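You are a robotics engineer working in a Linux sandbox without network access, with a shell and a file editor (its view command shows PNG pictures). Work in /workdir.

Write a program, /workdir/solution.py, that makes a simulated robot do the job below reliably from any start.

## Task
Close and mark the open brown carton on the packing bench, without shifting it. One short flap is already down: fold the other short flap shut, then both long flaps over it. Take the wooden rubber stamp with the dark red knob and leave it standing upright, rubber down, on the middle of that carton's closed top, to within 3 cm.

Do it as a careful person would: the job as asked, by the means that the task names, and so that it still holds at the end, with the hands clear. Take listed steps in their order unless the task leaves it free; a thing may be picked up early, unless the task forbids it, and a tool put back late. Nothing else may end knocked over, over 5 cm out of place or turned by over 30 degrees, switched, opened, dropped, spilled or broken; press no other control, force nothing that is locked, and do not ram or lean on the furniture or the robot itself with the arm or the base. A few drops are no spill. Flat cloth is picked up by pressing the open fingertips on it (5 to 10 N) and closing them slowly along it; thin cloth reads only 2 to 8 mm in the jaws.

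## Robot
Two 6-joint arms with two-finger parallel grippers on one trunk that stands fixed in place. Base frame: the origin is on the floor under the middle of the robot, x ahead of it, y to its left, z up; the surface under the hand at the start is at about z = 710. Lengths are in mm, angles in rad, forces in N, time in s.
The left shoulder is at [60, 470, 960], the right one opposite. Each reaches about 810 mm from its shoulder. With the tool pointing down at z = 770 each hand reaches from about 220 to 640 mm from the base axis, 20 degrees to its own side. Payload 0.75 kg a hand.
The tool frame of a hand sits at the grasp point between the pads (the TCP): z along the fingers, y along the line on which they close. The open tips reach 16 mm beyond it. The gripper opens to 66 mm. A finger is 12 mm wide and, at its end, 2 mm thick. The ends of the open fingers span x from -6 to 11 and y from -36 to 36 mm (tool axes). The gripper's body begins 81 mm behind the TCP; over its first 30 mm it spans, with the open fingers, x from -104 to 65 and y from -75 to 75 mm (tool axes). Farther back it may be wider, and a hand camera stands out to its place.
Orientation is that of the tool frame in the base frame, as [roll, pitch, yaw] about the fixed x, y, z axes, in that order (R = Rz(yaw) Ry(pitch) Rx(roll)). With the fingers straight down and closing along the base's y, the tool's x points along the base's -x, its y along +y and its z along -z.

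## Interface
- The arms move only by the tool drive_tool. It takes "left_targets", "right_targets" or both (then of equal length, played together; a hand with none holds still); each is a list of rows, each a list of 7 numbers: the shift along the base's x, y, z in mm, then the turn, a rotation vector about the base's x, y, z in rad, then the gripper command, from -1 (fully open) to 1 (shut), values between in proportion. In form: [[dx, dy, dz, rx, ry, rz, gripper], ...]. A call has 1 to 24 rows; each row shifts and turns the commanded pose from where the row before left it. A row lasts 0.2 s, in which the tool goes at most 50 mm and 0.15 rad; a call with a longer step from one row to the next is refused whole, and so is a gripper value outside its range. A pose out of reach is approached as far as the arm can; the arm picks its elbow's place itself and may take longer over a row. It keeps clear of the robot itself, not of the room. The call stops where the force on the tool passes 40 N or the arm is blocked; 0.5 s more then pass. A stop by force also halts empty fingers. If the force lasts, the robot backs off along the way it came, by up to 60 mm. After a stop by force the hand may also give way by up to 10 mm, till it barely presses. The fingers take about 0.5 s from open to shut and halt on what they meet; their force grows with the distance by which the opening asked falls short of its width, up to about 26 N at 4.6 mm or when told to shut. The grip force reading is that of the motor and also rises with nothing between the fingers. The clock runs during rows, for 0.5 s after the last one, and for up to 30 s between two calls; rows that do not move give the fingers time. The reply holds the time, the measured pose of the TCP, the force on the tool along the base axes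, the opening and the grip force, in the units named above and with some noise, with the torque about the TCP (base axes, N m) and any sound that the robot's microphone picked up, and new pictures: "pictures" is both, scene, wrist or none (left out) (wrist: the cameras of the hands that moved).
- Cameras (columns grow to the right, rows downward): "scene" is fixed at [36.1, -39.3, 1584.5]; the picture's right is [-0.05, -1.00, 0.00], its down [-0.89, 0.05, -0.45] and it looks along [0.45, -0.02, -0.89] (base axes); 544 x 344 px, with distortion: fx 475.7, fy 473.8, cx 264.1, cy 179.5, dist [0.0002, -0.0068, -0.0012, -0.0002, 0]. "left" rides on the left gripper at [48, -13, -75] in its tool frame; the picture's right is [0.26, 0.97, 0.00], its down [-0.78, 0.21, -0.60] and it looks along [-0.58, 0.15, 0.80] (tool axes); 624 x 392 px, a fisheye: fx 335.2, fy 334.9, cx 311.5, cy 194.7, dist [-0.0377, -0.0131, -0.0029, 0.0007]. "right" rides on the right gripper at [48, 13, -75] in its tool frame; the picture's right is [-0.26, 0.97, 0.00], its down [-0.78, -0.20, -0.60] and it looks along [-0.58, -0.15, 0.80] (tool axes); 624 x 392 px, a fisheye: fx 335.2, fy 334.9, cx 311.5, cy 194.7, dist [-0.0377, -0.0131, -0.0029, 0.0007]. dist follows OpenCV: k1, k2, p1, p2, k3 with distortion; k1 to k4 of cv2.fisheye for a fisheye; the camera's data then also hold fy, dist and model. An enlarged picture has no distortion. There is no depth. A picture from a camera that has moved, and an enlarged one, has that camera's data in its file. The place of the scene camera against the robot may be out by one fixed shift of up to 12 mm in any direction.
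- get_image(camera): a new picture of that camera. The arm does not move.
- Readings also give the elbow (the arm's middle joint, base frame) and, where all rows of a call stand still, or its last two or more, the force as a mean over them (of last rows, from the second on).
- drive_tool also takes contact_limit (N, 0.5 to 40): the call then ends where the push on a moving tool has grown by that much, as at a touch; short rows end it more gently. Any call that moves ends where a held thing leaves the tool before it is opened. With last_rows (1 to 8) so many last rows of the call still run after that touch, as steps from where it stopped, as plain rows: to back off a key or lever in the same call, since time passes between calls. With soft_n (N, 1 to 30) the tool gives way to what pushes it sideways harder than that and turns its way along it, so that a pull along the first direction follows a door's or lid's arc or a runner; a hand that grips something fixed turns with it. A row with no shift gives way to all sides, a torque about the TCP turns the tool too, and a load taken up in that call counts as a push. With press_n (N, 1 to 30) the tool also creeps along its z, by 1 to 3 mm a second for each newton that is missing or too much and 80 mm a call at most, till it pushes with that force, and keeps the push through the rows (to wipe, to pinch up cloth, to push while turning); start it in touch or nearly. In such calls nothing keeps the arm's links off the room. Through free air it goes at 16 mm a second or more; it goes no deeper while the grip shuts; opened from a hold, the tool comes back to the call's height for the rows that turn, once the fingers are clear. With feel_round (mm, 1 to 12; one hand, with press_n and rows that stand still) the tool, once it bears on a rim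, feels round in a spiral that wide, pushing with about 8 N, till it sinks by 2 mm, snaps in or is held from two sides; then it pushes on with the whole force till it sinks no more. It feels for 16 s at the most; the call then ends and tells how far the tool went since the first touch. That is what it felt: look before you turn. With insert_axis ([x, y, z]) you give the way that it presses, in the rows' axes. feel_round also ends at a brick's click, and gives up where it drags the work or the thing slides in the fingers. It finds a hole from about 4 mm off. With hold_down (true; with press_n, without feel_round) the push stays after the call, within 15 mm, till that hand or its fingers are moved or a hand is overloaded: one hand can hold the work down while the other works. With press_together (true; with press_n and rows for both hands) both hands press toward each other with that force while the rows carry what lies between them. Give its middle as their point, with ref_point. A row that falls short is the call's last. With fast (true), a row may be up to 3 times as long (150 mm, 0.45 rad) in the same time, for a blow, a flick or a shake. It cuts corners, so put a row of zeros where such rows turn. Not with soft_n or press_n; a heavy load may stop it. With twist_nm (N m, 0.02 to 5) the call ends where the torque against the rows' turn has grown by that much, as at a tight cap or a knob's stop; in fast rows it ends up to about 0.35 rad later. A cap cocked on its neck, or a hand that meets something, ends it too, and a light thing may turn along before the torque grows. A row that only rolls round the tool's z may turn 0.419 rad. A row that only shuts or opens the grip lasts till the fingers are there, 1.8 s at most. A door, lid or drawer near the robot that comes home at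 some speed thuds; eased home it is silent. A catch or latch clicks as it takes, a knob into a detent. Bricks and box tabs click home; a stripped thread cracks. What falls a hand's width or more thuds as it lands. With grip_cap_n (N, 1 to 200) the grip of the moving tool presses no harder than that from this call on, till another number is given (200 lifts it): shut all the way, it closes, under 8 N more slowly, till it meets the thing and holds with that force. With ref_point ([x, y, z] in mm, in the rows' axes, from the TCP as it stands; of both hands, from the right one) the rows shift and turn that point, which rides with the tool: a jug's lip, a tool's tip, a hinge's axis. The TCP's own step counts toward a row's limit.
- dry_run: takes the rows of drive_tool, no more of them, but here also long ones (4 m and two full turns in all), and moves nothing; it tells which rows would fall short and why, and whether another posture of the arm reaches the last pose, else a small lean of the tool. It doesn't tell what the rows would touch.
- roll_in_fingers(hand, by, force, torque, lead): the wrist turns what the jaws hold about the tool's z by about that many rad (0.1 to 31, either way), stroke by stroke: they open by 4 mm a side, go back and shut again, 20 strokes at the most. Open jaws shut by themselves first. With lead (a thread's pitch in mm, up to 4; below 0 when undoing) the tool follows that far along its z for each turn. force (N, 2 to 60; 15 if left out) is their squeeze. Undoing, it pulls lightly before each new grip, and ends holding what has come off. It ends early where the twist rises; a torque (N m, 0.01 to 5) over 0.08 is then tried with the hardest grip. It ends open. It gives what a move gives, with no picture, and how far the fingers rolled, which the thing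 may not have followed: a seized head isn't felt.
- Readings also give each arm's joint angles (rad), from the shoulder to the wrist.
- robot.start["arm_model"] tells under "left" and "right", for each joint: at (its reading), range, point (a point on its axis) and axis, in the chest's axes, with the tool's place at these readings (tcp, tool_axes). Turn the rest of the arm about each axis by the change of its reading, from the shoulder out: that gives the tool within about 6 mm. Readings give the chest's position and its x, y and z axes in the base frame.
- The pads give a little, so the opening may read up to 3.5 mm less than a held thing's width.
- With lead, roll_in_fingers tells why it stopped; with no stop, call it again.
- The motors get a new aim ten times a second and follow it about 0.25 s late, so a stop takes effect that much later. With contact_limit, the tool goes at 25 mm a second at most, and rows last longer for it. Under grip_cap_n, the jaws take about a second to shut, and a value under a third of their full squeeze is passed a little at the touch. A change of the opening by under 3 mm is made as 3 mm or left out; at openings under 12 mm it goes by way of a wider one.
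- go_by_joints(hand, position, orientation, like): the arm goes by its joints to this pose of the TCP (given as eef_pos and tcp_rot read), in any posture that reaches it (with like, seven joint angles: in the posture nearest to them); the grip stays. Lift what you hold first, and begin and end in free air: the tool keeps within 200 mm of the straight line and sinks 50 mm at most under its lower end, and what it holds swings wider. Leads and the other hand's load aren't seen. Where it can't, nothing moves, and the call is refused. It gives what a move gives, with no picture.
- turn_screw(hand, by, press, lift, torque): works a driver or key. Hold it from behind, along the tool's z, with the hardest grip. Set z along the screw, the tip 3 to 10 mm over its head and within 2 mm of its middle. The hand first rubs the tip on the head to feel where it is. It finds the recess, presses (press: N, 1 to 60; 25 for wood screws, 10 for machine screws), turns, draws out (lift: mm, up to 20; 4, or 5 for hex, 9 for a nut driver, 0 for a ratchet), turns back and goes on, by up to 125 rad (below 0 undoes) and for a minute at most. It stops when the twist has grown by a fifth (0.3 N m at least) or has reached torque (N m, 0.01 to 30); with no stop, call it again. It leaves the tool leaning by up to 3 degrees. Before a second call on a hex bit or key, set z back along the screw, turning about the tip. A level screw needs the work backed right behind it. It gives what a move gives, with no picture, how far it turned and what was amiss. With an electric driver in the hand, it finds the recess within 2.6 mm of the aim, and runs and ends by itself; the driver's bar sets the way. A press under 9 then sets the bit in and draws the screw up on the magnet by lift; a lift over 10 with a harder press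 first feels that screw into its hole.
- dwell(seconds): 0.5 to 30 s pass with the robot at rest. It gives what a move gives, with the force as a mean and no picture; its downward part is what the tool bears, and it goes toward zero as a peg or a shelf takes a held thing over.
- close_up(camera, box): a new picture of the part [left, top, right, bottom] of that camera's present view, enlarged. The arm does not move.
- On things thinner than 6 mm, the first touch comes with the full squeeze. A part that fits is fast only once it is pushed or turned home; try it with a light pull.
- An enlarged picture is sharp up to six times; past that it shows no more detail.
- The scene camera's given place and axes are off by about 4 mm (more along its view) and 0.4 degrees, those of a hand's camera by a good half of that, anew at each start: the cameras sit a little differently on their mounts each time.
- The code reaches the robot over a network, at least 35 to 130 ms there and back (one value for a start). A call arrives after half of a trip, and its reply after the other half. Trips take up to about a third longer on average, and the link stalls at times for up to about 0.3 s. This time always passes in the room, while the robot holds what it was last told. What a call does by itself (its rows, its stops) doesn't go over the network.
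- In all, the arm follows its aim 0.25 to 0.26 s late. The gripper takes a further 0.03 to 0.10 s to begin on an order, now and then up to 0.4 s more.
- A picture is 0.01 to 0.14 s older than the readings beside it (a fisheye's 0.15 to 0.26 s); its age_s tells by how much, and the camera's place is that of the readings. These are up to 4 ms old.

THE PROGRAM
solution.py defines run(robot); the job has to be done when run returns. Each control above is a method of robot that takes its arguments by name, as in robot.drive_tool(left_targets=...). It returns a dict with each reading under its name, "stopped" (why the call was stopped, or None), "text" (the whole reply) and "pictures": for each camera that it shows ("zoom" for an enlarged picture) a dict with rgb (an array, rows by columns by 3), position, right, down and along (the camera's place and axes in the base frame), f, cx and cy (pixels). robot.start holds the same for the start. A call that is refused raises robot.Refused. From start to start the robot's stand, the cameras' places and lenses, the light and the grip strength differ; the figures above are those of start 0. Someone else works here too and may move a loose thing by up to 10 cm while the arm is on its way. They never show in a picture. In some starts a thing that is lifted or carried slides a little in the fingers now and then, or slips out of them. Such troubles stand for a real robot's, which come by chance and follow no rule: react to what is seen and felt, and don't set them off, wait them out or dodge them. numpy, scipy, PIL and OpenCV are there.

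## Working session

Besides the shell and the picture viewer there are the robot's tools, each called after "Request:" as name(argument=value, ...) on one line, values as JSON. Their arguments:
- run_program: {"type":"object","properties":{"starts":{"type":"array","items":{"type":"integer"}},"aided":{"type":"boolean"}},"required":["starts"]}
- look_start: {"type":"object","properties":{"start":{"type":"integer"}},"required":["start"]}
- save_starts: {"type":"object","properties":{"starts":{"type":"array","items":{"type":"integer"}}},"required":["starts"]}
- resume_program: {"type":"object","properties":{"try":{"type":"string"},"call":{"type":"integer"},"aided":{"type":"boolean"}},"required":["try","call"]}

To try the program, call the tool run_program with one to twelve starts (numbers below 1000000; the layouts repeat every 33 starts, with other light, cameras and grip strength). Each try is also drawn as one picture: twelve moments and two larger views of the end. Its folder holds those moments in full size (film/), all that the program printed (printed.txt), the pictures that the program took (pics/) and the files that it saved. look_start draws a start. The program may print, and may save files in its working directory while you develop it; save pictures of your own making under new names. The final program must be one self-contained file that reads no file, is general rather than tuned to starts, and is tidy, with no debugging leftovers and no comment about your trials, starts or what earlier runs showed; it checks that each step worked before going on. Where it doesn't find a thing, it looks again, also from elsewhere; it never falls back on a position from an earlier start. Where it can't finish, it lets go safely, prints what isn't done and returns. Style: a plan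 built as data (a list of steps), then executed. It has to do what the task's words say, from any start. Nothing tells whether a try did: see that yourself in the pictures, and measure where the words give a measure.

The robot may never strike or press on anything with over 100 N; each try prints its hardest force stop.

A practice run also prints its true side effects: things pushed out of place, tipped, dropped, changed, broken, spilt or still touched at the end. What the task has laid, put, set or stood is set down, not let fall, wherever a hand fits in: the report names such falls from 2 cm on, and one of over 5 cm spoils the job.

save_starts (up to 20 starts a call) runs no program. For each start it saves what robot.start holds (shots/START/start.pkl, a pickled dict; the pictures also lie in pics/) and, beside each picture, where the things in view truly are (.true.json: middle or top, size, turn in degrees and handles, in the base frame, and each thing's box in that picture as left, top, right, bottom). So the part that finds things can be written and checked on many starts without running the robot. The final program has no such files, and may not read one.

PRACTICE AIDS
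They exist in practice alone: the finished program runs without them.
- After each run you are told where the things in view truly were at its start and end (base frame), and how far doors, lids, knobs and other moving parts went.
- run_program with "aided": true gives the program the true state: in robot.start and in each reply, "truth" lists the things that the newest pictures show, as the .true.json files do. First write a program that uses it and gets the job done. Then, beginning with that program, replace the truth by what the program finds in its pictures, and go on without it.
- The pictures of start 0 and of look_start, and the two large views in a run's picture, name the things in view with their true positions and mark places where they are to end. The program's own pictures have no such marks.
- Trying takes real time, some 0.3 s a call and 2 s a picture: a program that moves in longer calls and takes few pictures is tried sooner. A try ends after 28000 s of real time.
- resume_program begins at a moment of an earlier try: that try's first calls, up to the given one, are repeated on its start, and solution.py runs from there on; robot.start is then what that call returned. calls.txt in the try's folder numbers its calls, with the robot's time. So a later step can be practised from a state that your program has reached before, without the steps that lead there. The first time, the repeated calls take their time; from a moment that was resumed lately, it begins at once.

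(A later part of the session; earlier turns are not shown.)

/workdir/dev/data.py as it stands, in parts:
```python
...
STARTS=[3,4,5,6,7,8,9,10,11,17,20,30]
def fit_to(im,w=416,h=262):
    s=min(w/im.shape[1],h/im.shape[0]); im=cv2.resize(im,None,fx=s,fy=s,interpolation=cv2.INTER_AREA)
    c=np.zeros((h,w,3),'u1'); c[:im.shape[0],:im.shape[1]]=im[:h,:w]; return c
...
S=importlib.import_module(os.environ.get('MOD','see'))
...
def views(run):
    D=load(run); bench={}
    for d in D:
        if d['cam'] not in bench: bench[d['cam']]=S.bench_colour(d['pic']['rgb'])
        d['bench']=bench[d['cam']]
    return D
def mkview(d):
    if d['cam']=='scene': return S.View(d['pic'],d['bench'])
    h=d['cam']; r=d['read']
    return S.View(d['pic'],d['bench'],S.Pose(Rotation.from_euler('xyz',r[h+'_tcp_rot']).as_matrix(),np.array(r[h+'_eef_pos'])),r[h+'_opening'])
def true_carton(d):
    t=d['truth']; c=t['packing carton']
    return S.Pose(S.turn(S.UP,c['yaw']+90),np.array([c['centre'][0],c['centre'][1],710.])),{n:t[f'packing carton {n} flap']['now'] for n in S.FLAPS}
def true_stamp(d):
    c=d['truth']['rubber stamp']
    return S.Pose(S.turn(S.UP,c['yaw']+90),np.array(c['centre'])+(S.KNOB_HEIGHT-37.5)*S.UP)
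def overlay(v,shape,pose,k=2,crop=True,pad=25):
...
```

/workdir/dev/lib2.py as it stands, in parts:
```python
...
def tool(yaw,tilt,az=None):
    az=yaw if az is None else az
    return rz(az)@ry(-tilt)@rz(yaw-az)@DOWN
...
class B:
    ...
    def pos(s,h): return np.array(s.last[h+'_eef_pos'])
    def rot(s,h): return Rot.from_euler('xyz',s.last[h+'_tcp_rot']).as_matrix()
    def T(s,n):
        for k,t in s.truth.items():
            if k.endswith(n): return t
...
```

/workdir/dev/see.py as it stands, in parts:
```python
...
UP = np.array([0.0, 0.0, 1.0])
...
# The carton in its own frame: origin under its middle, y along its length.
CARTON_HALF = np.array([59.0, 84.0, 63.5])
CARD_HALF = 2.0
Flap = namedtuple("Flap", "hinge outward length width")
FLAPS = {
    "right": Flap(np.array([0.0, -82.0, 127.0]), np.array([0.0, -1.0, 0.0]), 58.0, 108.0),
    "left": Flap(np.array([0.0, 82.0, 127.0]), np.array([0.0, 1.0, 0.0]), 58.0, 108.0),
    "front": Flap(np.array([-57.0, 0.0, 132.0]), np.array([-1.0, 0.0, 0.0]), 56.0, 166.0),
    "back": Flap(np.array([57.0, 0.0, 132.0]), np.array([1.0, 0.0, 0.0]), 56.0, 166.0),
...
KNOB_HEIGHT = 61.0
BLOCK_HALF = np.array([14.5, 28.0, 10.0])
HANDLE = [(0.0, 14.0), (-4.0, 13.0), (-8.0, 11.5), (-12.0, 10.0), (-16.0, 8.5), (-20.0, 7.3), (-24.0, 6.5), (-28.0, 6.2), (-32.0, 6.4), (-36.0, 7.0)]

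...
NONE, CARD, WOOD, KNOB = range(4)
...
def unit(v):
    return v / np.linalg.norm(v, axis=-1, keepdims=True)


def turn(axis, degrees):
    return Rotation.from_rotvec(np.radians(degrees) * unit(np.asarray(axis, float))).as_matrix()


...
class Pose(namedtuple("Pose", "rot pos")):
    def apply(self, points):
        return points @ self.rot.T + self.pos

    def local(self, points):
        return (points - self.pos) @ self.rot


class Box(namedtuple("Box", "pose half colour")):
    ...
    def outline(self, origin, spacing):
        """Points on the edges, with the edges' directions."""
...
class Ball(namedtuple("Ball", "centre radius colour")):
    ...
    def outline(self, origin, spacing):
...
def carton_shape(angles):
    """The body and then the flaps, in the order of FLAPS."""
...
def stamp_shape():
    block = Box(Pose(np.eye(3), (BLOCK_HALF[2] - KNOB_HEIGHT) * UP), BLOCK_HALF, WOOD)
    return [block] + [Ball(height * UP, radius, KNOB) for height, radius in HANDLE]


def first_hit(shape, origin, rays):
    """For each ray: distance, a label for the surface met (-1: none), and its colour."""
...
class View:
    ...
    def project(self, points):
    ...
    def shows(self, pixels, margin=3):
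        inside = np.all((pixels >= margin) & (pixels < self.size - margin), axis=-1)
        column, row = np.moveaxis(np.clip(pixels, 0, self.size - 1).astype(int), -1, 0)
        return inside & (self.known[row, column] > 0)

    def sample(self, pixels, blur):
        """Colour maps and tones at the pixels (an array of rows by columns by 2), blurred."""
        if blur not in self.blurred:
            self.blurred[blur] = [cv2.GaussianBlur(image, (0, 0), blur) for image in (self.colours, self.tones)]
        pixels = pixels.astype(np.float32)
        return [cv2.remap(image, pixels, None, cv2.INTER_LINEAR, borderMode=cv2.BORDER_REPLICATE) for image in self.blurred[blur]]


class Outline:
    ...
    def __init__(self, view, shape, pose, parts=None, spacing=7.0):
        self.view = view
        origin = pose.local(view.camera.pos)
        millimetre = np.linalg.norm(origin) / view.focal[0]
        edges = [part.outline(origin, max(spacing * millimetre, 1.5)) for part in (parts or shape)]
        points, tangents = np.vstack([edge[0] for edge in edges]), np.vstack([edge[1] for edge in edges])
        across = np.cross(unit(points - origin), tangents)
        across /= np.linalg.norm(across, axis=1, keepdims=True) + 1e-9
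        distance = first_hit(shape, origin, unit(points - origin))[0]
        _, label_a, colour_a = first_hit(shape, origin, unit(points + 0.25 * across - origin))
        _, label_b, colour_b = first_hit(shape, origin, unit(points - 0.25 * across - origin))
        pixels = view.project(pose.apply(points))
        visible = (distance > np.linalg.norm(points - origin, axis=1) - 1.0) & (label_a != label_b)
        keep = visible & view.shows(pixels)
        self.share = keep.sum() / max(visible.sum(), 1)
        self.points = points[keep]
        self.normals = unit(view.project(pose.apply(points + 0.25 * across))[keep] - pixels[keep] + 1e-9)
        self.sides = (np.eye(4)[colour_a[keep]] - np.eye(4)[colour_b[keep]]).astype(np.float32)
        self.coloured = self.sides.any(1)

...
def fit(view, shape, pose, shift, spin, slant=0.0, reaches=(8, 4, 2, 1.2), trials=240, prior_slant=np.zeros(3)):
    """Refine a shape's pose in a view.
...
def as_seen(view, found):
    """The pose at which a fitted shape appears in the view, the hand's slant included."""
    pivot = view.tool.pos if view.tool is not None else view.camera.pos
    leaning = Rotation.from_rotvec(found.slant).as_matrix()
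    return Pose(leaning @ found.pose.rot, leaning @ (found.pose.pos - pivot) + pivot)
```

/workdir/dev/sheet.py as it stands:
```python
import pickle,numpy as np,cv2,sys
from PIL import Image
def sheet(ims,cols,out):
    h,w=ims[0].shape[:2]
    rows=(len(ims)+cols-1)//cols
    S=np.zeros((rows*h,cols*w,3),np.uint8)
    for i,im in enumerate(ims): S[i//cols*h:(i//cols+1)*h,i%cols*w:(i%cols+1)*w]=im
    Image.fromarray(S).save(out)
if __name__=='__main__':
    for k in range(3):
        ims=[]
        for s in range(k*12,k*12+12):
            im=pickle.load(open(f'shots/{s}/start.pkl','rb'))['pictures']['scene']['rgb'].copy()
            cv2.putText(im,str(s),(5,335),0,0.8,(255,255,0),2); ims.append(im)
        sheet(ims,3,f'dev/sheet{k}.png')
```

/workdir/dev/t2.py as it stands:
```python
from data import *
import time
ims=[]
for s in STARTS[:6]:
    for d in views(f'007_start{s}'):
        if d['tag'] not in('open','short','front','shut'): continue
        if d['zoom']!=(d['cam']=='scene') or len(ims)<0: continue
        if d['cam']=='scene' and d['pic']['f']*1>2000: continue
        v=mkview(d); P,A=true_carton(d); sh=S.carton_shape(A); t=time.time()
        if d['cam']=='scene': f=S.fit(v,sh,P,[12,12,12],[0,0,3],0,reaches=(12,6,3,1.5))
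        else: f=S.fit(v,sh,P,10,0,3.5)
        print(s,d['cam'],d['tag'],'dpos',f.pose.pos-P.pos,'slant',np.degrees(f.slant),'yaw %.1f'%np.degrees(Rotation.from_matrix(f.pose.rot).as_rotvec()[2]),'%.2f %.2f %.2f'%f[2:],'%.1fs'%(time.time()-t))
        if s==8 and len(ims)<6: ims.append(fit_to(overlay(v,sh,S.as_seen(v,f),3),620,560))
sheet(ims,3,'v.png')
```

```bash
cd /workdir/dev && python3 - <<'E'
import re
s=open('see.py').read()
s=s.replace("CARTON_HALF = np.array([59.0, 84.0, 63.5])\nCARD_HALF = 2.0","CARTON_HALF = np.array([58.5, 84.0, 63.5])\nCARD_HALF = 1.5")
s=s.replace("58.0, 108.0","57.0, 104.0").replace("56.0, 166.0","57.0, 161.0").replace("82.0, 127.0]","82.0, 128.0]").replace("132.0]","133.0]")
s=s.replace("""        _, label_a, colour_a = first_hit(shape, origin, unit(points + 0.25 * across - origin))
        _, label_b, colour_b = first_hit(shape, origin, unit(points - 0.25 * across - origin))
""","""
        def beside(sign):
            _, label, colour = first_hit(shape, origin, unit(points + 0.25 * sign * across - origin))
            past_a_slit = first_hit(shape, origin, unit(points + 6.0 * sign * across - origin))[2]
            return label, np.where(colour == NONE, past_a_slit, colour)

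        (label_a, colour_a), (label_b, colour_b) = beside(1), beside(-1)
""")
open('see.py','w').write(s)
E
python3 t2.py | grep -v scene | head -30
cat > t4.py <<'E'
from data import *
import time
ims=[]
for s in STARTS[:6]:
    for d in views(f'007_start{s}'):
        if not(d['tag'] in('stamp','held') or (d['tag']=='open' and d['zoom'] and d['cam']=='scene')): continue
        v=mkview(d); P=true_stamp(d); sh=S.stamp_shape(); t=time.time()
        if not v.shows(v.project(P.pos)) and d['cam']=='scene': continue
        if d['cam']=='scene': f=S.fit(v,sh,P,[12,12,12],[0,0,3],0,reaches=(24,12,6,3,1.5))
        else: f=S.fit(v,sh,P,6,0,3.5,reaches=(16,8,4,2,1.2))
        print(s,d['cam'],d['tag'],d['zoom'],'dpos',f.pose.pos-P.pos,'slant',np.degrees(f.slant),'%.2f %.2f %.2f'%f[2:],'%.1fs'%(time.time()-t))
        if s in(8,4): ims.append(fit_to(overlay(v,sh,S.as_seen(v,f),3),460,460))
sheet(ims,4,'v.png')
E
python3 t4.py
```

```text
3 right open dpos [ 0.1  2.1 -6.5] slant [ 1.5  0.  -0. ] yaw 0.0 0.65 0.80 0.85 0.2s
3 right short dpos [-1.1  3.  -6.1] slant [ 1.4 -0.2 -0.2] yaw 0.0 0.67 0.80 0.83 0.2s
3 left short dpos [-6.5 -6.   2.4] slant [-5.   1.3  1. ] yaw 0.0 0.59 0.64 0.83 0.2s
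3 left front dpos [-10.2  -4.9   2.5] slant [-5.   0.5  1.1] yaw 0.0 0.59 0.65 0.84 0.2s
3 left shut dpos [-2.2 -6.   4. ] slant [-4.8  2.2  0.8] yaw 0.0 0.62 0.80 0.86 0.2s
4 right open dpos [-7.2  9.  -2.7] slant [3.7 0.6 0.5] yaw 0.0 0.65 0.80 0.83 0.2s
4 right short dpos [-7.8  9.3 -2.1] slant [3.5 0.5 0.6] yaw 0.0 0.68 0.81 0.81 0.2s
4 left short dpos [ 6.2  5.2 -7.3] slant [ 2.7 -1.5 -2.3] yaw 0.0 0.68 0.71 0.85 0.2s
4 left front dpos [ 5.   2.4 -6.3] slant [ 3.  -1.4 -1.7] yaw 0.0 0.66 0.71 0.86 0.2s
4 left shut dpos [13.1  2.5 -3. ] slant [ 3.1  0.2 -2. ] yaw 0.0 0.69 0.80 0.87 0.2s
5 right open dpos [ 1.2  2.  -4.4] slant [ 1.6  1.6 -1.1] yaw 0.0 0.65 0.81 0.85 0.2s
5 right short dpos [ 0.2  1.5 -4.7] slant [ 1.7  1.5 -1.3] yaw 0.0 0.71 0.83 0.84 0.2s
5 left short dpos [ 7.6 -6.1 -7.8] slant [-0.7  1.  -0.1] yaw 0.0 0.67 0.72 0.87 0.2s
5 left front dpos [ 5.3 -6.9 -7.9] slant [-0.4  0.6  0.1] yaw 0.0 0.66 0.73 0.87 0.2s
5 left shut dpos [13.4 -7.7 -5. ] slant [-0.3  2.2 -0.2] yaw 0.0 0.69 0.84 0.90 0.2s
6 right open dpos [-3.   2.8 -0.2] slant [ 2.6 -0.4 -3.5] yaw 0.0 0.70 0.81 0.89 0.2s
6 right short dpos [-2.9  3.3  0.3] slant [ 2.5 -0.4 -3.7] yaw 0.0 0.75 0.82 0.86 0.2s
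6 left short dpos [-1.8 -1.9 -2.8] slant [-1.  -1.2 -1.8] yaw 0.0 0.63 0.71 0.84 0.2s
6 left front dpos [-2.  -4.  -1.5] slant [-0.6 -1.  -1.5] yaw 0.0 0.64 0.73 0.84 0.2s
6 left shut dpos [ 4.4 -5.3  0.8] slant [-0.4  0.5 -1.7] yaw 0.0 0.67 0.83 0.86 0.2s
7 right open dpos [ 2.  -3.3 -5.5] slant [-2.5  0.6  0.7] yaw 0.0 0.66 0.82 0.86 0.2s
7 right short dpos [ 0.6 -6.1 -7.3] slant [-2.   0.4  0.8] yaw 0.0 0.71 0.81 0.84 0.2s
7 left short dpos [  6.6   5.3 -10.1] slant [ 2.5 -0.2  0.5] yaw 0.0 0.70 0.71 0.87 0.2s
7 left front dpos [  5.9   3.3 -10.2] slant [ 2.6 -0.2  1.2] yaw 0.0 0.66 0.70 0.86 0.2s
7 left shut dpos [14.1  2.4 -6.6] slant [2.8 1.5 0.9] yaw 0.0 0.68 0.80 0.90 0.2s
8 right open dpos [-0.9  1.8 -1.6] slant [ 0.1 -0.5  0.1] yaw 0.0 0.69 0.84 0.85 0.2s
8 right short dpos [-1.2  2.4 -1.6] slant [ 0.1 -0.7  0. ] yaw 0.0 0.73 0.85 0.82 0.2s
8 left short dpos [-1.  -6.3 -1.8] slant [ 0.9 -3.2 -3.7] yaw 0.0 0.64 0.71 0.83 0.2s
8 left front dpos [-4.1 -6.3 -2.6] slant [ 0.8 -3.7 -3.5] yaw 0.0 0.65 0.72 0.84 0.2s
8 left shut dpos [ 3.8 -7.1  0.3] slant [ 1.1 -2.1 -3.8] yaw 0.0 0.69 0.85 0.85 0.1s
3 scene open True dpos [ -3.6  -4.6 -38.3] slant [0. 0. 0.] 0.76 0.42 1.00 0.1s
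3 right stamp False dpos [12.1 10.7 -5.9] slant [-2.2  0.7 -0.6] 0.82 0.46 1.00 0.1s
3 right stamp True dpos [ 5.6  9.5 -3.3] slant [-0.5  1.4 -5.1] 0.60 0.30 1.00 0.2s
3 right stamp False dpos [ 6.1  7.6 -4.5] slant [-1.7  2.1 -7.8] 0.78 0.43 1.00 0.1s
3 right stamp False dpos [ 6.3  1.1 -3.3] slant [-0.9  0.1 -1.6] 0.81 0.45 1.00 0.2s
3 right held False dpos [-1.1 -8.  -8.4] slant [ 8.  -7.5 -1.3] 0.66 0.31 0.87 0.2s
3 right held False dpos [-0.1  2.4  4. ] slant [-0.7 -6.4  2.7] 0.43 0.22 0.78 0.2s
4 scene open True dpos [ 19.6 -12.6 -41.1] slant [0. 0. 0.] 0.78 0.45 1.00 0.1s
4 right stamp False dpos [ 5.6 10.6 -0.8] slant [-5.5  1.5 -4.6] 0.82 0.43 1.00 0.1s
4 right stamp True dpos [3.4 8.5 1.5] slant [-5.2  2.7 -5.7] 0.68 0.30 1.00 0.2s
4 right stamp False dpos [4.  6.7 0.4] slant [ -6.7   4.1 -11.1] 0.93 0.50 0.71 0.1s
4 right stamp False dpos [ 2.6 -3.7 -4.1] slant [-2.7  1.8 -9.4] 0.79 0.37 0.75 0.2s
4 right held False dpos [ 2.3 -3.8 -4.8] slant [-5.3  2.9 -8.9] 0.78 0.36 0.53 0.1s
4 right held False dpos [-5.4 10.9  6.7] slant [ 1.1 -9.5  1.6] 0.62 0.37 0.63 0.1s
5 scene open True dpos [ 19.1 -15.5 -38.5] slant [0. 0. 0.] 0.69 0.39 1.00 0.1s
5 right stamp False dpos [12.3 12.6  0. ] slant [-2.6  1.4 -2.6] 0.81 0.43 1.00 0.1s
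5 right stamp True dpos [ 7.9 13.8  3.4] slant [-1.5  3.9 -6.9] 0.65 0.30 1.00 0.2s
5 right stamp False dpos [ 9.   7.6 -1.8] slant [-1.8  0.9 -2.7] 0.78 0.38 1.00 0.1s
5 right stamp False dpos [7.5 1.2 0.7] slant [ 1.2 -0.3 -3.5] 0.81 0.44 0.98 0.2s
5 right held False dpos [ 7.5  1.6 -0. ] slant [ 1.6  0.5 -6.3] 0.70 0.35 0.76 0.2s
5 right held False dpos [ 7.6  5.2 -2.3] slant [ 3.3 -4.1 -0.4] 0.58 0.37 0.79 0.1s
6 scene open True dpos [  6.4  -3.2 -26.3] slant [0. 0. 0.] 0.86 0.50 0.92 0.1s
6 scene open True dpos [  9.2  -7.1 -38.3] slant [0. 0. 0.] 0.70 0.38 1.00 0.1s
6 right stamp False dpos [ 6.6 10.3 -0. ] slant [-1.2  0.5 -5.1] 0.78 0.37 1.00 0.1s
6 right stamp True dpos [ 6.  10.3  1. ] slant [-1.6  0.1 -4.3] 0.62 0.28 1.00 0.2s
6 right stamp False dpos [4.3 9.  0.6] slant [ -1.7   2.3 -10.1] 0.76 0.38 1.00 0.1s
6 right stamp False dpos [1.9 1.2 2.9] slant [ 1.1 -1.7 -3.9] 0.77 0.39 1.00 0.2s
6 right held False dpos [ -9.7  -0.6 -16.6] slant [  4.7 -18.1  -3.4] 0.94 0.53 0.91 0.1s
6 right held False dpos [0.5 4.5 2.4] slant [-0.5 -6.7  2.5] 0.44 0.18 0.74 0.1s
7 scene open True dpos [  7.6 -19.  -47.6] slant [0. 0. 0.] 0.74 0.41 1.00 0.1s
7 right stamp False dpos [ 5.8 17.   9.7] slant [-2.2  3.2 -2.9] 0.84 0.44 1.00 0.1s
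7 right stamp True dpos [ 8.2 18.7  8.8] slant [-2.5  2.  -2.2] 0.65 0.30 1.00 0.2s
7 right stamp False dpos [ 0.3  7.4 -0.4] slant [ 2.8 -1.7 -5.2] 0.78 0.38 0.90 0.1s
7 right stamp False dpos [8.3 8.4 3.7] slant [-1.5  2.  -6.3] 0.72 0.31 0.95 0.2s
7 right held False dpos [ 5.9  3.7 -5.3] slant [ 5.7 -4.7 -0. ] 0.67 0.31 0.75 0.1s
7 right held False dpos [ 18.2  18.6 -33.3] slant [ 4.5 -5.3 -3.7] 0.51 0.28 0.90 0.1s
8 scene open True dpos [  4.2 -11.5 -30.2] slant [0. 0. 0.] 0.88 0.53 1.00 0.1s
8 right stamp False dpos [  0.5   7.8 -13.6] slant [ 3.9 -5.5 -1.5] 0.84 0.48 1.00 0.1s
8 right stamp True dpos [ 3.6 14.8  4.7] slant [-3.2  2.4 -3.8] 0.66 0.30 1.00 0.2s
8 right stamp False dpos [2.1 9.3 2.4] slant [-3.7  3.  -6.6] 0.80 0.42 0.90 0.1s
8 right stamp False dpos [2.3 4.5 2.1] slant [-1.8  2.2 -7.9] 0.73 0.32 0.92 0.2s
8 right held False dpos [-4.4 -5.  -4.9] slant [ 9.5 -9.2 -0. ] 0.69 0.36 0.78 0.2s
8 right held False dpos [ 4.1  8.4 -0.8] slant [-0.7 -5.2  0.1] 0.62 0.41 0.82 0.1s
```

View /workdir/dev/v.png

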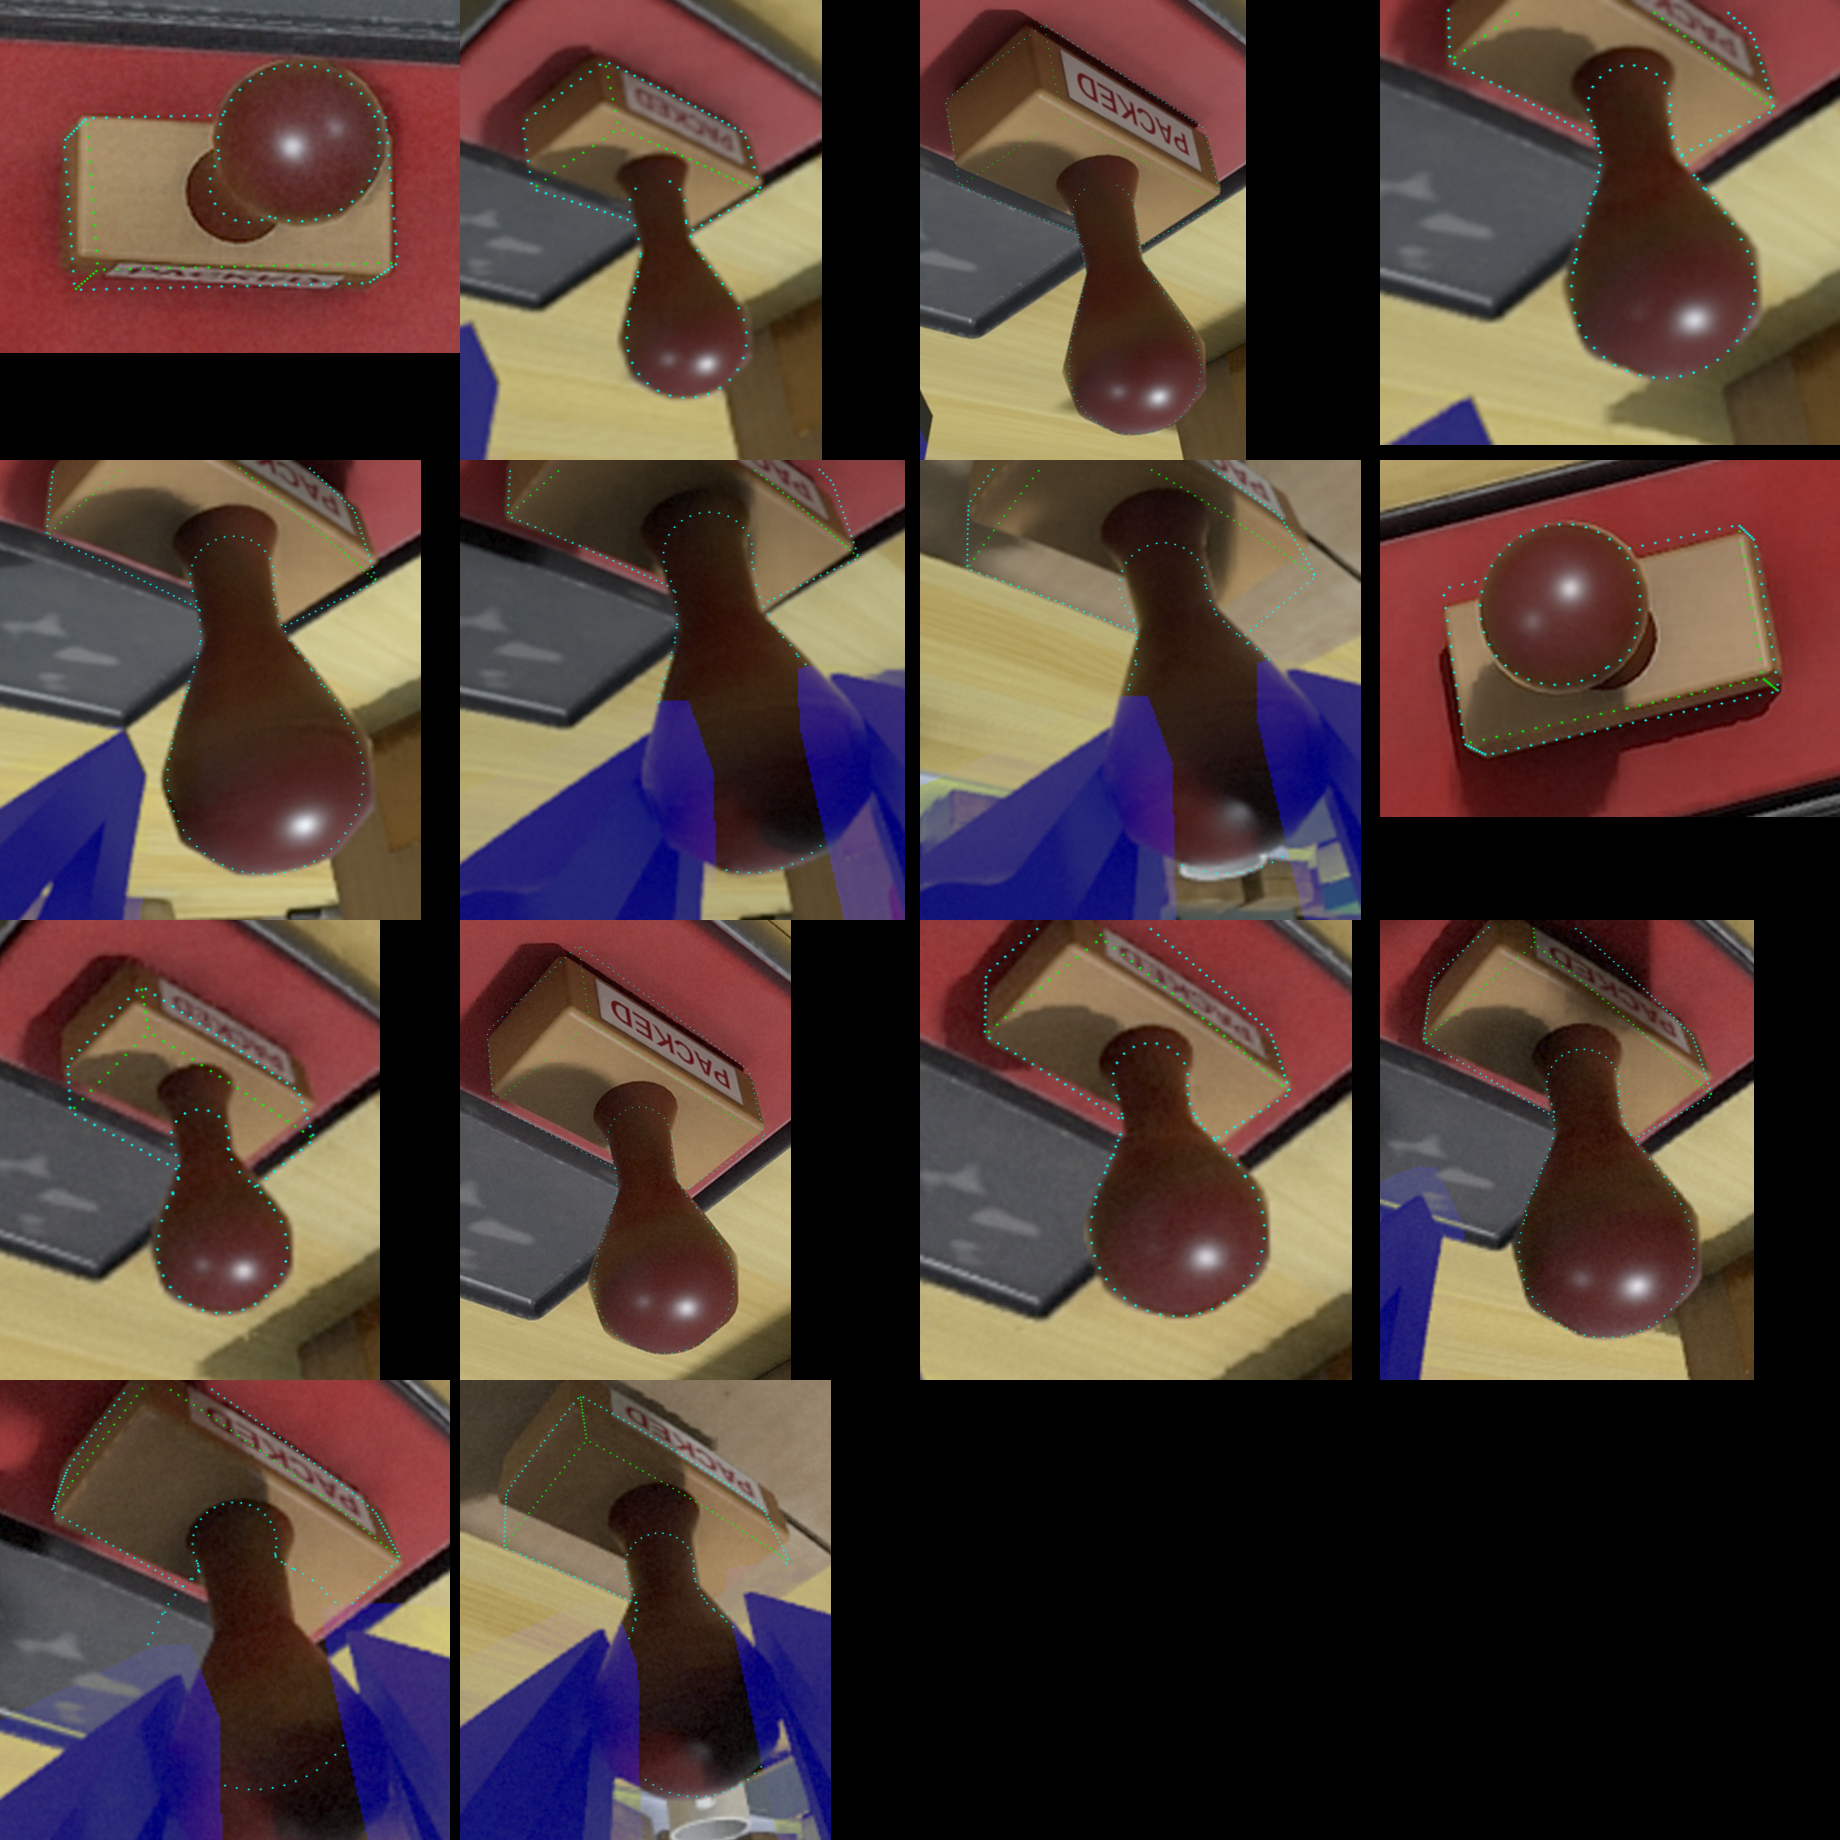

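```bash
cd /workdir/dev && cat > cal2.py <<'E'
from data import *
HS=[0,-4,-8,-12,-16,-20,-24,-28,-32,-36,-41]
P0=dict(bx=13.,by=27.5,b0=-59.,b1=-42.,**{f'r{i}':r for i,r in enumerate([13.8,13,11.5,10,8.5,7.3,6.5,6.2,6.4,6.8,8.3])})
def shape(p):
    return [S.Box(S.Pose(np.eye(3),(p['b0']+p['b1'])/2*S.UP),np.array([p['bx'],p['by'],(p['b1']-p['b0'])/2]),S.WOOD)]+[S.Ball(h*S.UP,p[f'r{i}'],S.KNOB) for i,h in enumerate(HS)]
V=[]
for s in STARTS:
    n=0
    for d in views(f'007_start{s}'):
        if d['tag']=='open' and d['zoom'] and d['cam']=='scene':
            n+=1
            if n==1: continue
        elif not(d['tag']=='stamp'): continue
        v=mkview(d); P=true_stamp(d); sh=shape(P0)
        if d['cam']=='scene': f=S.fit(v,sh,P,[12,12,3],[0,0,3],0,reaches=(24,12,6,3,1.5))
        else: f=S.fit(v,sh,P,5,0,3,reaches=(16,8,4,2,1.2))
        if f.score>0.5: V.append([v,P,S.as_seen(v,f),d['cam']])
print(len(V))
keys=list(P0)
def pts(sh,o):
    out=[];tan=[]
    for b in sh:
        if isinstance(b,S.Box):
          for ax in range(3):
            n=12
            for sg in ((1,1),(1,-1),(-1,1),(-1,-1)):
                e=np.tile(np.insert(np.array(sg,float),ax,0),(n,1)); e[:,ax]=((np.arange(n)+.5)/max(n,1)*2-1)*.8
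                out.append(b.pose.apply(e*b.half)); tan.append(np.tile(b.pose.rot[:,ax],(n,1)))
        else:
            a,t=b.outline(o,2*np.pi*b.radius/48.5); out.append(a); tan.append(t)
    return np.vstack(out),np.vstack(tan)
p=dict(P0)
for it in range(6):
    H=np.zeros((len(keys),len(keys))); g=np.zeros(len(keys)); store=[]; res=[]
    for e in V:
        v,P,pose,cam=e; sh=shape(p); o=pose.local(v.camera.pos); X,T=pts(sh,o); mm=v.focal[0]/np.linalg.norm(o)
        ac=S.unit(np.cross(S.unit(X-o),T)); d=S.first_hit(sh,o,S.unit(X-o))[0]
        ca=S.first_hit(sh,o,S.unit(X+.25*ac-o))[2]; cb=S.first_hit(sh,o,S.unit(X-.25*ac-o))[2]
        px=v.project(pose.apply(X)); nrm=S.unit(v.project(pose.apply(X+.25*ac))-px)
        keep=(d>np.linalg.norm(X-o,axis=1)-1)&(ca!=cb)&v.shows(px,8)
        W=(2 if it<3 else 1.3)*mm
        t=np.linspace(-W,W,41); q=px[keep][:,None]+t[None,:,None]*nrm[keep][:,None]
        ta=v.sample(q+1.0*nrm[keep][:,None],.8)[1]; tb=v.sample(q-1.0*nrm[keep][:,None],.8)[1]
        st=np.linalg.norm(np.exp(ta[...,:3])-np.exp(tb[...,:3]),axis=-1); off=t[st.argmax(1)]; ok=(st.max(1)>12)&(abs(off)<W*.95)
        idx=np.where(keep)[0][ok]; off=off[ok]/mm; n=nrm[idx]; w=4/(1+(off/.5)**2)
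        def pr(XX,pp=pose): return ((v.project(pp.apply(XX[idx]))-px[idx])*n).sum(1)/mm
        J=np.array([pr(X+0.1*np.eye(3)[k])/0.1 for k in range(3)]+[pr(X@S.turn(np.eye(3)[k],0.1).T)/0.1 for k in range(3)]).T
        D=np.array([pr(pts(shape({**p,k:p[k]+0.01}),o)[0])/0.01 for k in keys]).T
        pri=np.diag([1e-3,1e-3,3]+[100,100,1e-2] if cam=='scene' else [.05]*3+[.3]*3)
        cur=np.r_[pose.rot.T@(pose.pos-P.pos),np.degrees(Rotation.from_matrix(P.rot.T@pose.rot).as_rotvec())]
        if cam!='scene': cur[:3]=pose.rot.T@(pose.rot@P.rot.T@(P.pos-v.tool.pos)+v.tool.pos-pose.pos)*-1
        Ai=np.linalg.inv(J.T@(w[:,None]*J)+pri); B=J.T@(w[:,None]*D); bj=J.T@(w*off)-pri@cur
        H+=D.T@(w[:,None]*D)-B.T@Ai@B; g+=D.T@(w*off)-B.T@Ai@bj; store.append((Ai,B,bj)); res+=list(off)
    dp=np.linalg.solve(H+np.eye(len(keys))*30,g)
    for k,x in zip(keys,dp): p[k]+=x
    for e,(Ai,B,bj) in zip(V,store):
        x=Ai@(bj-B@dp); po=e[2]; e[2]=S.Pose(po.rot@Rotation.from_rotvec(np.radians(x[3:])).as_matrix(),po.pos+po.rot@x[:3])
    print(it,'%.2f'%np.median(np.abs(res)),{k:round(float(p[k]),1) for k in keys})
print('scene dz',np.array([e[2].pos[2]-e[1].pos[2] for e in V if e[3]=='scene']))
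sheet([fit_to(overlay(e[0],shape(p),e[2],3),460,460) for e in V[5:10]+V[25:28]],4,'v.png')
E
python3 cal2.py
```

```text
60
0 0.40 {'bx': 12.6, 'by': 27.4, 'b0': -58.5, 'b1': -41.9, 'r0': 14.0, 'r1': 12.6, 'r2': 11.0, 'r3': 9.5, 'r4': 7.9, 'r5': 6.7, 'r6': 6.2, 'r7': 6.1, 'r8': 6.3, 'r9': 6.6, 'r10': 8.4}
1 0.20 {'bx': 12.5, 'by': 27.4, 'b0': -58.3, 'b1': -41.6, 'r0': 14.0, 'r1': 12.4, 'r2': 10.8, 'r3': 9.3, 'r4': 7.8, 'r5': 6.5, 'r6': 6.1, 'r7': 6.1, 'r8': 6.3, 'r9': 6.6, 'r10': 8.5}
2 0.20 {'bx': 12.5, 'by': 27.4, 'b0': -58.2, 'b1': -41.3, 'r0': 14.0, 'r1': 12.3, 'r2': 10.8, 'r3': 9.3, 'r4': 7.7, 'r5': 6.4, 'r6': 6.0, 'r7': 6.1, 'r8': 6.3, 'r9': 6.6, 'r10': 8.5}
3 0.19 {'bx': 12.5, 'by': 27.4, 'b0': -58.2, 'b1': -41.1, 'r0': 14.0, 'r1': 12.3, 'r2': 10.8, 'r3': 9.3, 'r4': 7.7, 'r5': 6.4, 'r6': 6.0, 'r7': 6.1, 'r8': 6.3, 'r9': 6.6, 'r10': 8.5}
4 0.19 {'bx': 12.5, 'by': 27.4, 'b0': -58.2, 'b1': -41.0, 'r0': 14.0, 'r1': 12.3, 'r2': 10.8, 'r3': 9.3, 'r4': 7.7, 'r5': 6.4, 'r6': 6.0, 'r7': 6.1, 'r8': 6.3, 'r9': 6.6, 'r10': 8.5}
5 0.19 {'bx': 12.5, 'by': 27.4, 'b0': -58.2, 'b1': -41.0, 'r0': 14.0, 'r1': 12.3, 'r2': 10.8, 'r3': 9.3, 'r4': 7.7, 'r5': 6.4, 'r6': 6.0, 'r7': 6.1, 'r8': 6.3, 'r9': 6.6, 'r10': 8.4}
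scene dz [ 0.1  0.1 -0.3  0.1 -0.   0.1  0.2  0.6 -0.2  0.1  0.2 -0.1]
```

View /workdir/dev/v.png

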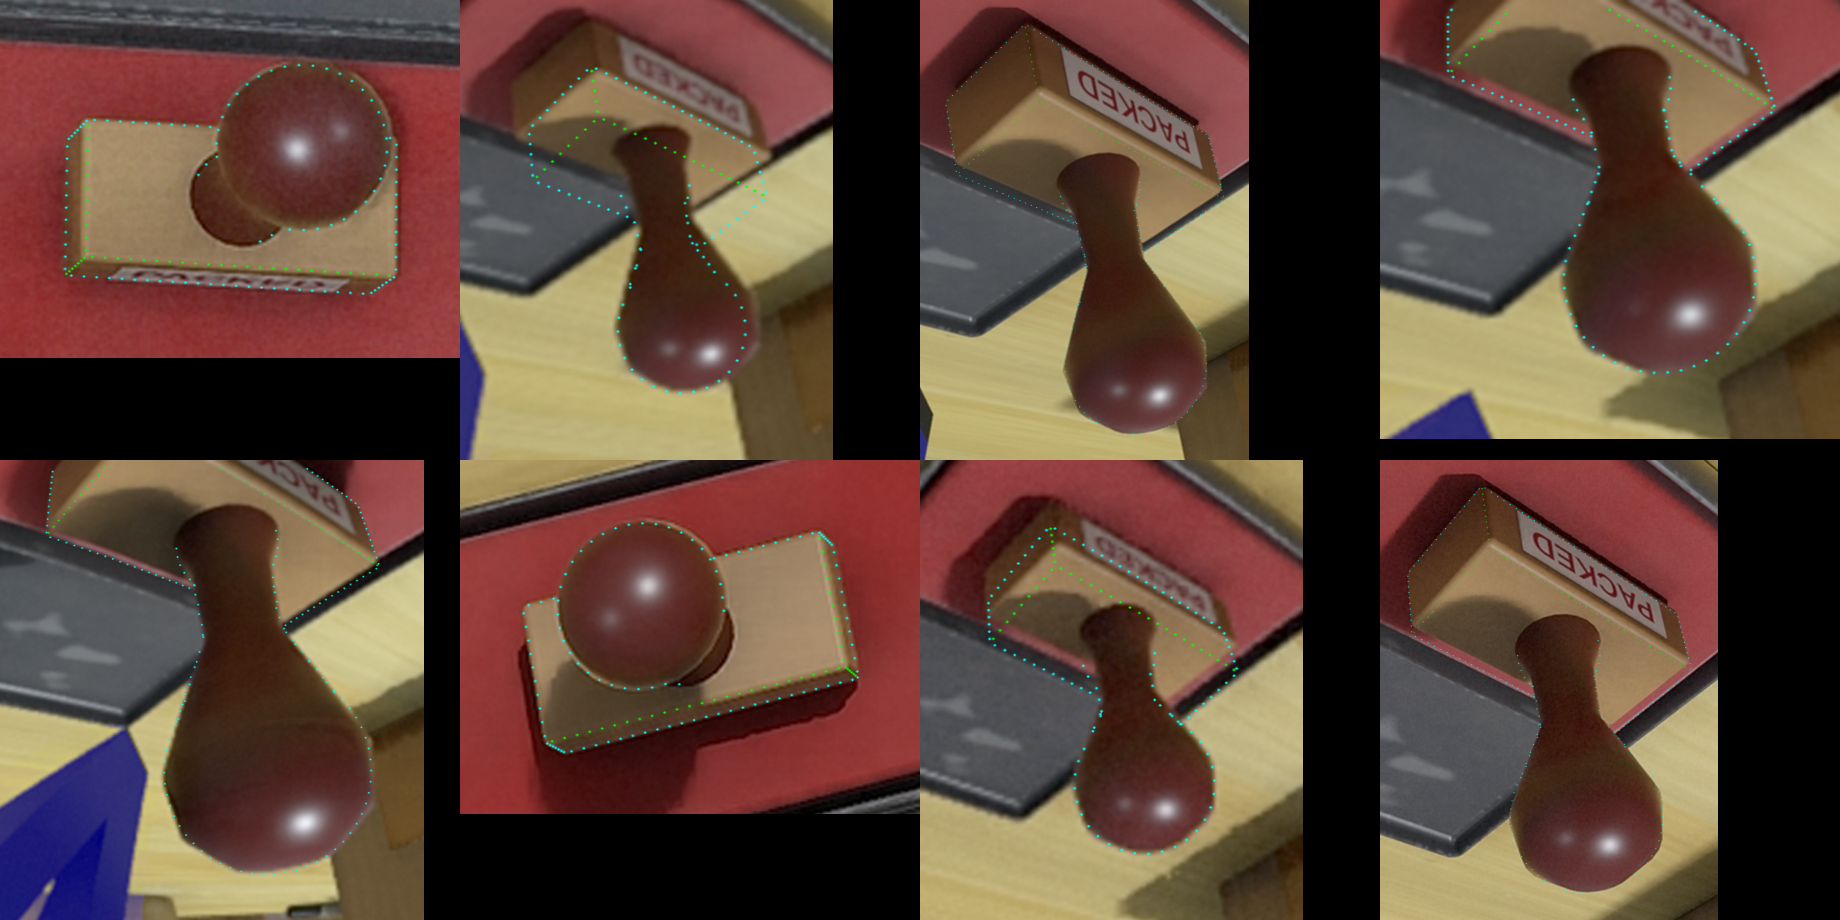

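```bash
cd /workdir/dev && cat > t5.py <<'E'
from data import *
ims=[]; rows={}
for s in STARTS:
    n=0
    for d in views(f'007_start{s}'):
        if not d['zoom']: continue
        if d['tag']=='open' and d['cam']=='scene':
            n+=1
            if n==1: continue
        elif d['tag'] not in('stamp','end'): continue
        v=mkview(d)
        im=(255*(d['pic']['rgb']/255.)**0.7).astype('u1')
        c=(np.dstack([v.colours[...,3],v.colours[...,1],0*v.colours[...,1]])*255).astype('u1')
        if s in(3,4,7,17): ims+=[fit_to(im,230,230),fit_to(c,230,230)]
sheet(ims,8,'v.png')
E
python3 t5.py
```

```text
(no output)
```

View /workdir/dev/v.png

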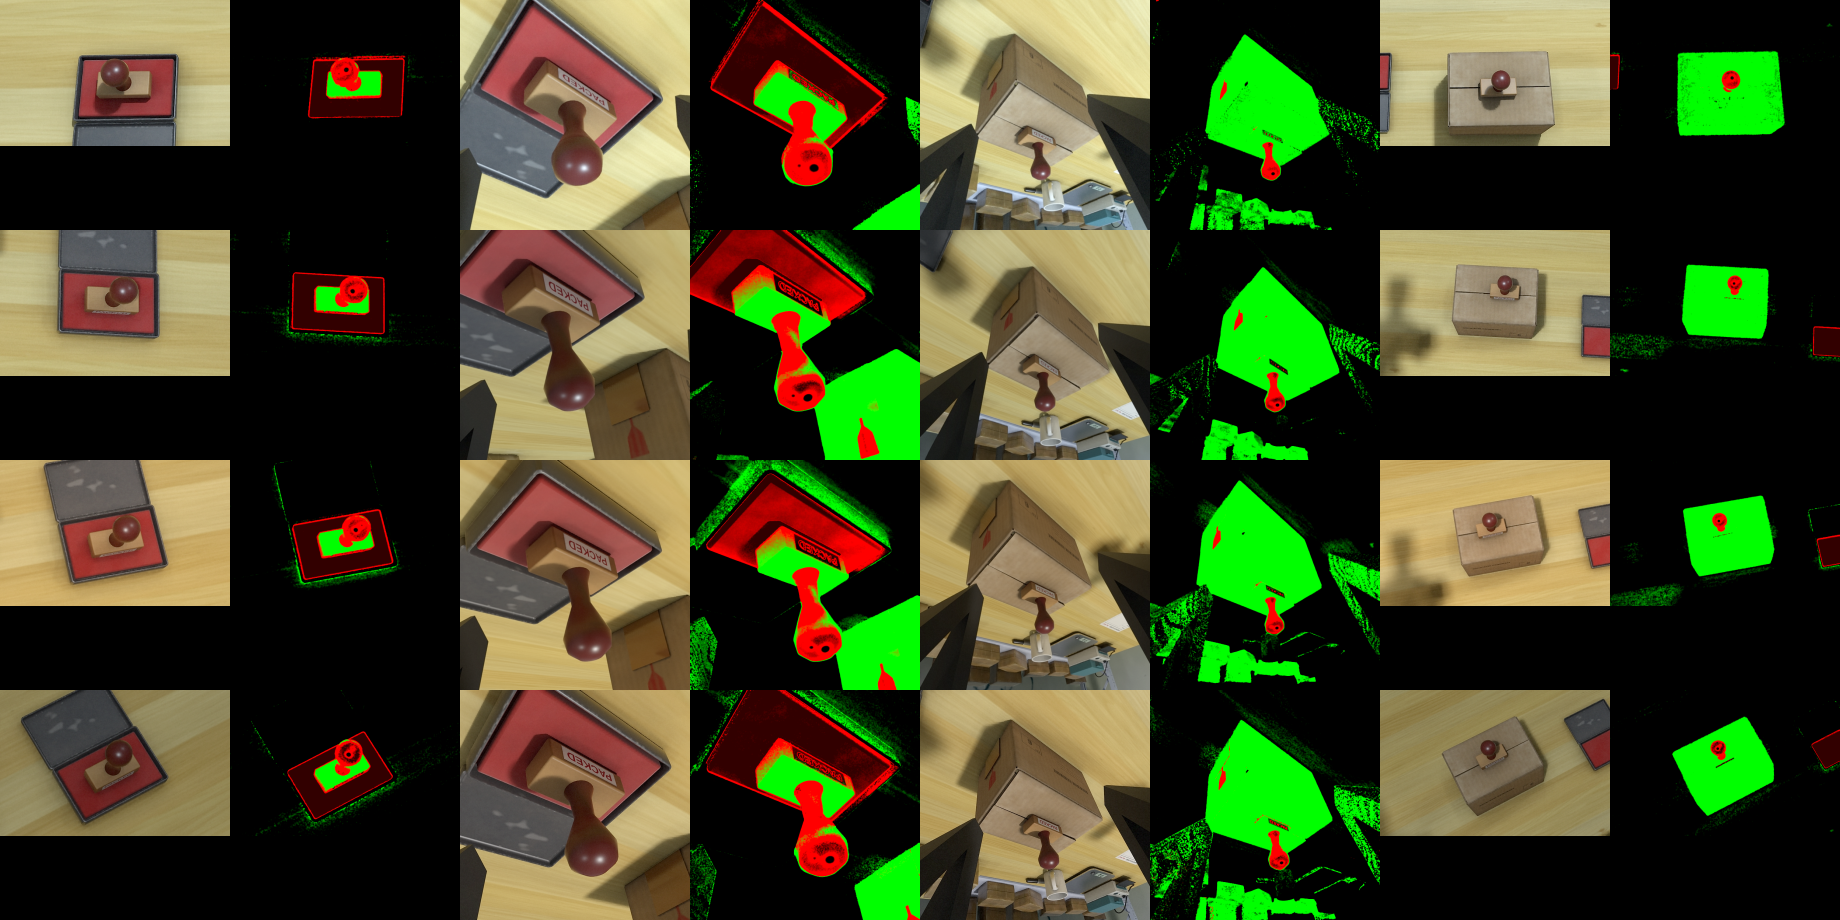

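```bash
cd /workdir/dev && python3 - <<'E'
s=open('see.py').read()
s=s.replace("BLOCK_HALF = np.array([14.5, 28.0, 10.0])","BLOCK_HALF, BLOCK_DEPTH = np.array([12.5, 27.5, 8.5]), 49.5")
i=s.index("HANDLE = "); j=s.index("\n",i)
s=s[:i]+"HANDLE = [(0, 14.0), (4, 12.3), (8, 10.8), (12, 9.3), (16, 7.7), (20, 6.4), (24, 6.0), (28, 6.1), (32, 6.3), (36, 6.6), (41, 8.4)]"+s[j:]
s=s.replace("(BLOCK_HALF[2] - KNOB_HEIGHT) * UP","-BLOCK_DEPTH * UP").replace("Ball(height * UP, radius, KNOB) for height, radius in HANDLE","Ball(-depth * UP, radius, KNOB) for depth, radius in HANDLE")
open('see.py','w').write(s)
E
cat > t6.py <<'E'
from data import *
C={k:[] for k in('knob','block','pad','card','bench')}
rng=np.random.default_rng(0)
for s in STARTS:
    n=0
    for d in views(f'007_start{s}'):
        if not d['zoom']: continue
        v=mkview(d); isc=False
        if d['tag']=='open':
            n+=1
            isc= n!=2
        elif d['tag'] in('short','shut'): isc=True
        elif d['tag']!='stamp': continue
        if isc:
            P,A=true_carton(d); sh=S.carton_shape(A)
            f=S.fit(v,sh,P,[12,12,12],[0,0,3],0,reaches=(12,6,3,1.5)) if d['cam']=='scene' else S.fit(v,sh,P,10,0,3.5,reaches=(12,6,3,1.5))
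        else:
            P=true_stamp(d); sh=S.stamp_shape()
            f=S.fit(v,sh,P,[12,12,3],[0,0,3],0,reaches=(24,12,6,3,1.5)) if d['cam']=='scene' else S.fit(v,sh,P,5,0,3,reaches=(16,8,4,2,1.2))
        po=S.as_seen(v,f)
        px=rng.uniform([0,0],v.size,(6000,2)); px=px[v.shows(px)]
        rays=S.unit(np.c_[(px-v.centre)/v.focal,np.ones(len(px))])@v.camera.rot.T
        _,_,col=S.first_hit(sh,po.local(v.camera.pos),rays@po.rot)
        rgb=cv2.GaussianBlur(d['pic']['rgb'].astype('f4'),(0,0),.8)[px[:,1].astype(int),px[:,0].astype(int)]*np.array([200,175,95])/d['bench']
        if isc:
            C['card']+=list(rgb[col==1][:300])
            h=po.local(v.camera.pos)+(rays@po.rot)*(-po.local(v.camera.pos)[2]/(rays@po.rot)[:,2])[:,None]
            C['bench']+=list(rgb[(col==0)&(abs(h[:,0])<150)&(abs(h[:,1])<150)][:300])
        else:
            C['knob']+=list(rgb[col==3][:400]); C['block']+=list(rgb[col==2][:400])
            h=po.local(v.camera.pos)+(rays@po.rot)*((-61-po.local(v.camera.pos)[2])/(rays@po.rot)[:,2])[:,None]
            C['pad']+=list(rgb[(col==0)&(abs(h[:,0])<27)&(abs(h[:,1])<45)][:400])
pickle.dump(C,open('cols.pkl','wb'))
cols=dict(knob=(255,60,255),block=(255,255,0),pad=(255,0,0),card=(0,255,0),bench=(0,160,255))
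ims=[np.zeros((600,600,3),'u1') for _ in range(3)]
for k in ('bench','card','block','pad','knob'):
    R,G,B=np.array(C[k]).T; hue=(G-B)/np.maximum(R-B,3)
    for im,(x,y) in zip(ims,[((hue+.2)/1.2,R/260),((hue+.2)/1.2,G/(R+1)),(G/(R+1),R/260)]):
        for a,b in list(zip(x,y))[::max(1,len(x)//5000)]:
            if 0<=a<1 and 0<=b<1: im[599-int(b*600),int(a*600)]=cols[k]
for i,im in enumerate(ims):
    for t in np.arange(0,1.01,.1):
        x=int(((t+.2)/1.2 if i<2 else t)*600); cv2.line(im,(x,590),(x,599),(255,255,255)); cv2.putText(im,'%.1f'%t,(x-10,585),0,.35,(255,255,255))
        y=599-int(t*600); cv2.putText(im,'%.1f'%t if i==1 else '%d'%(t*260),(0,y),0,.35,(255,255,255))
sheet(ims,3,'v.png')
E
python3 t6.py
```

```text
(no output)
```

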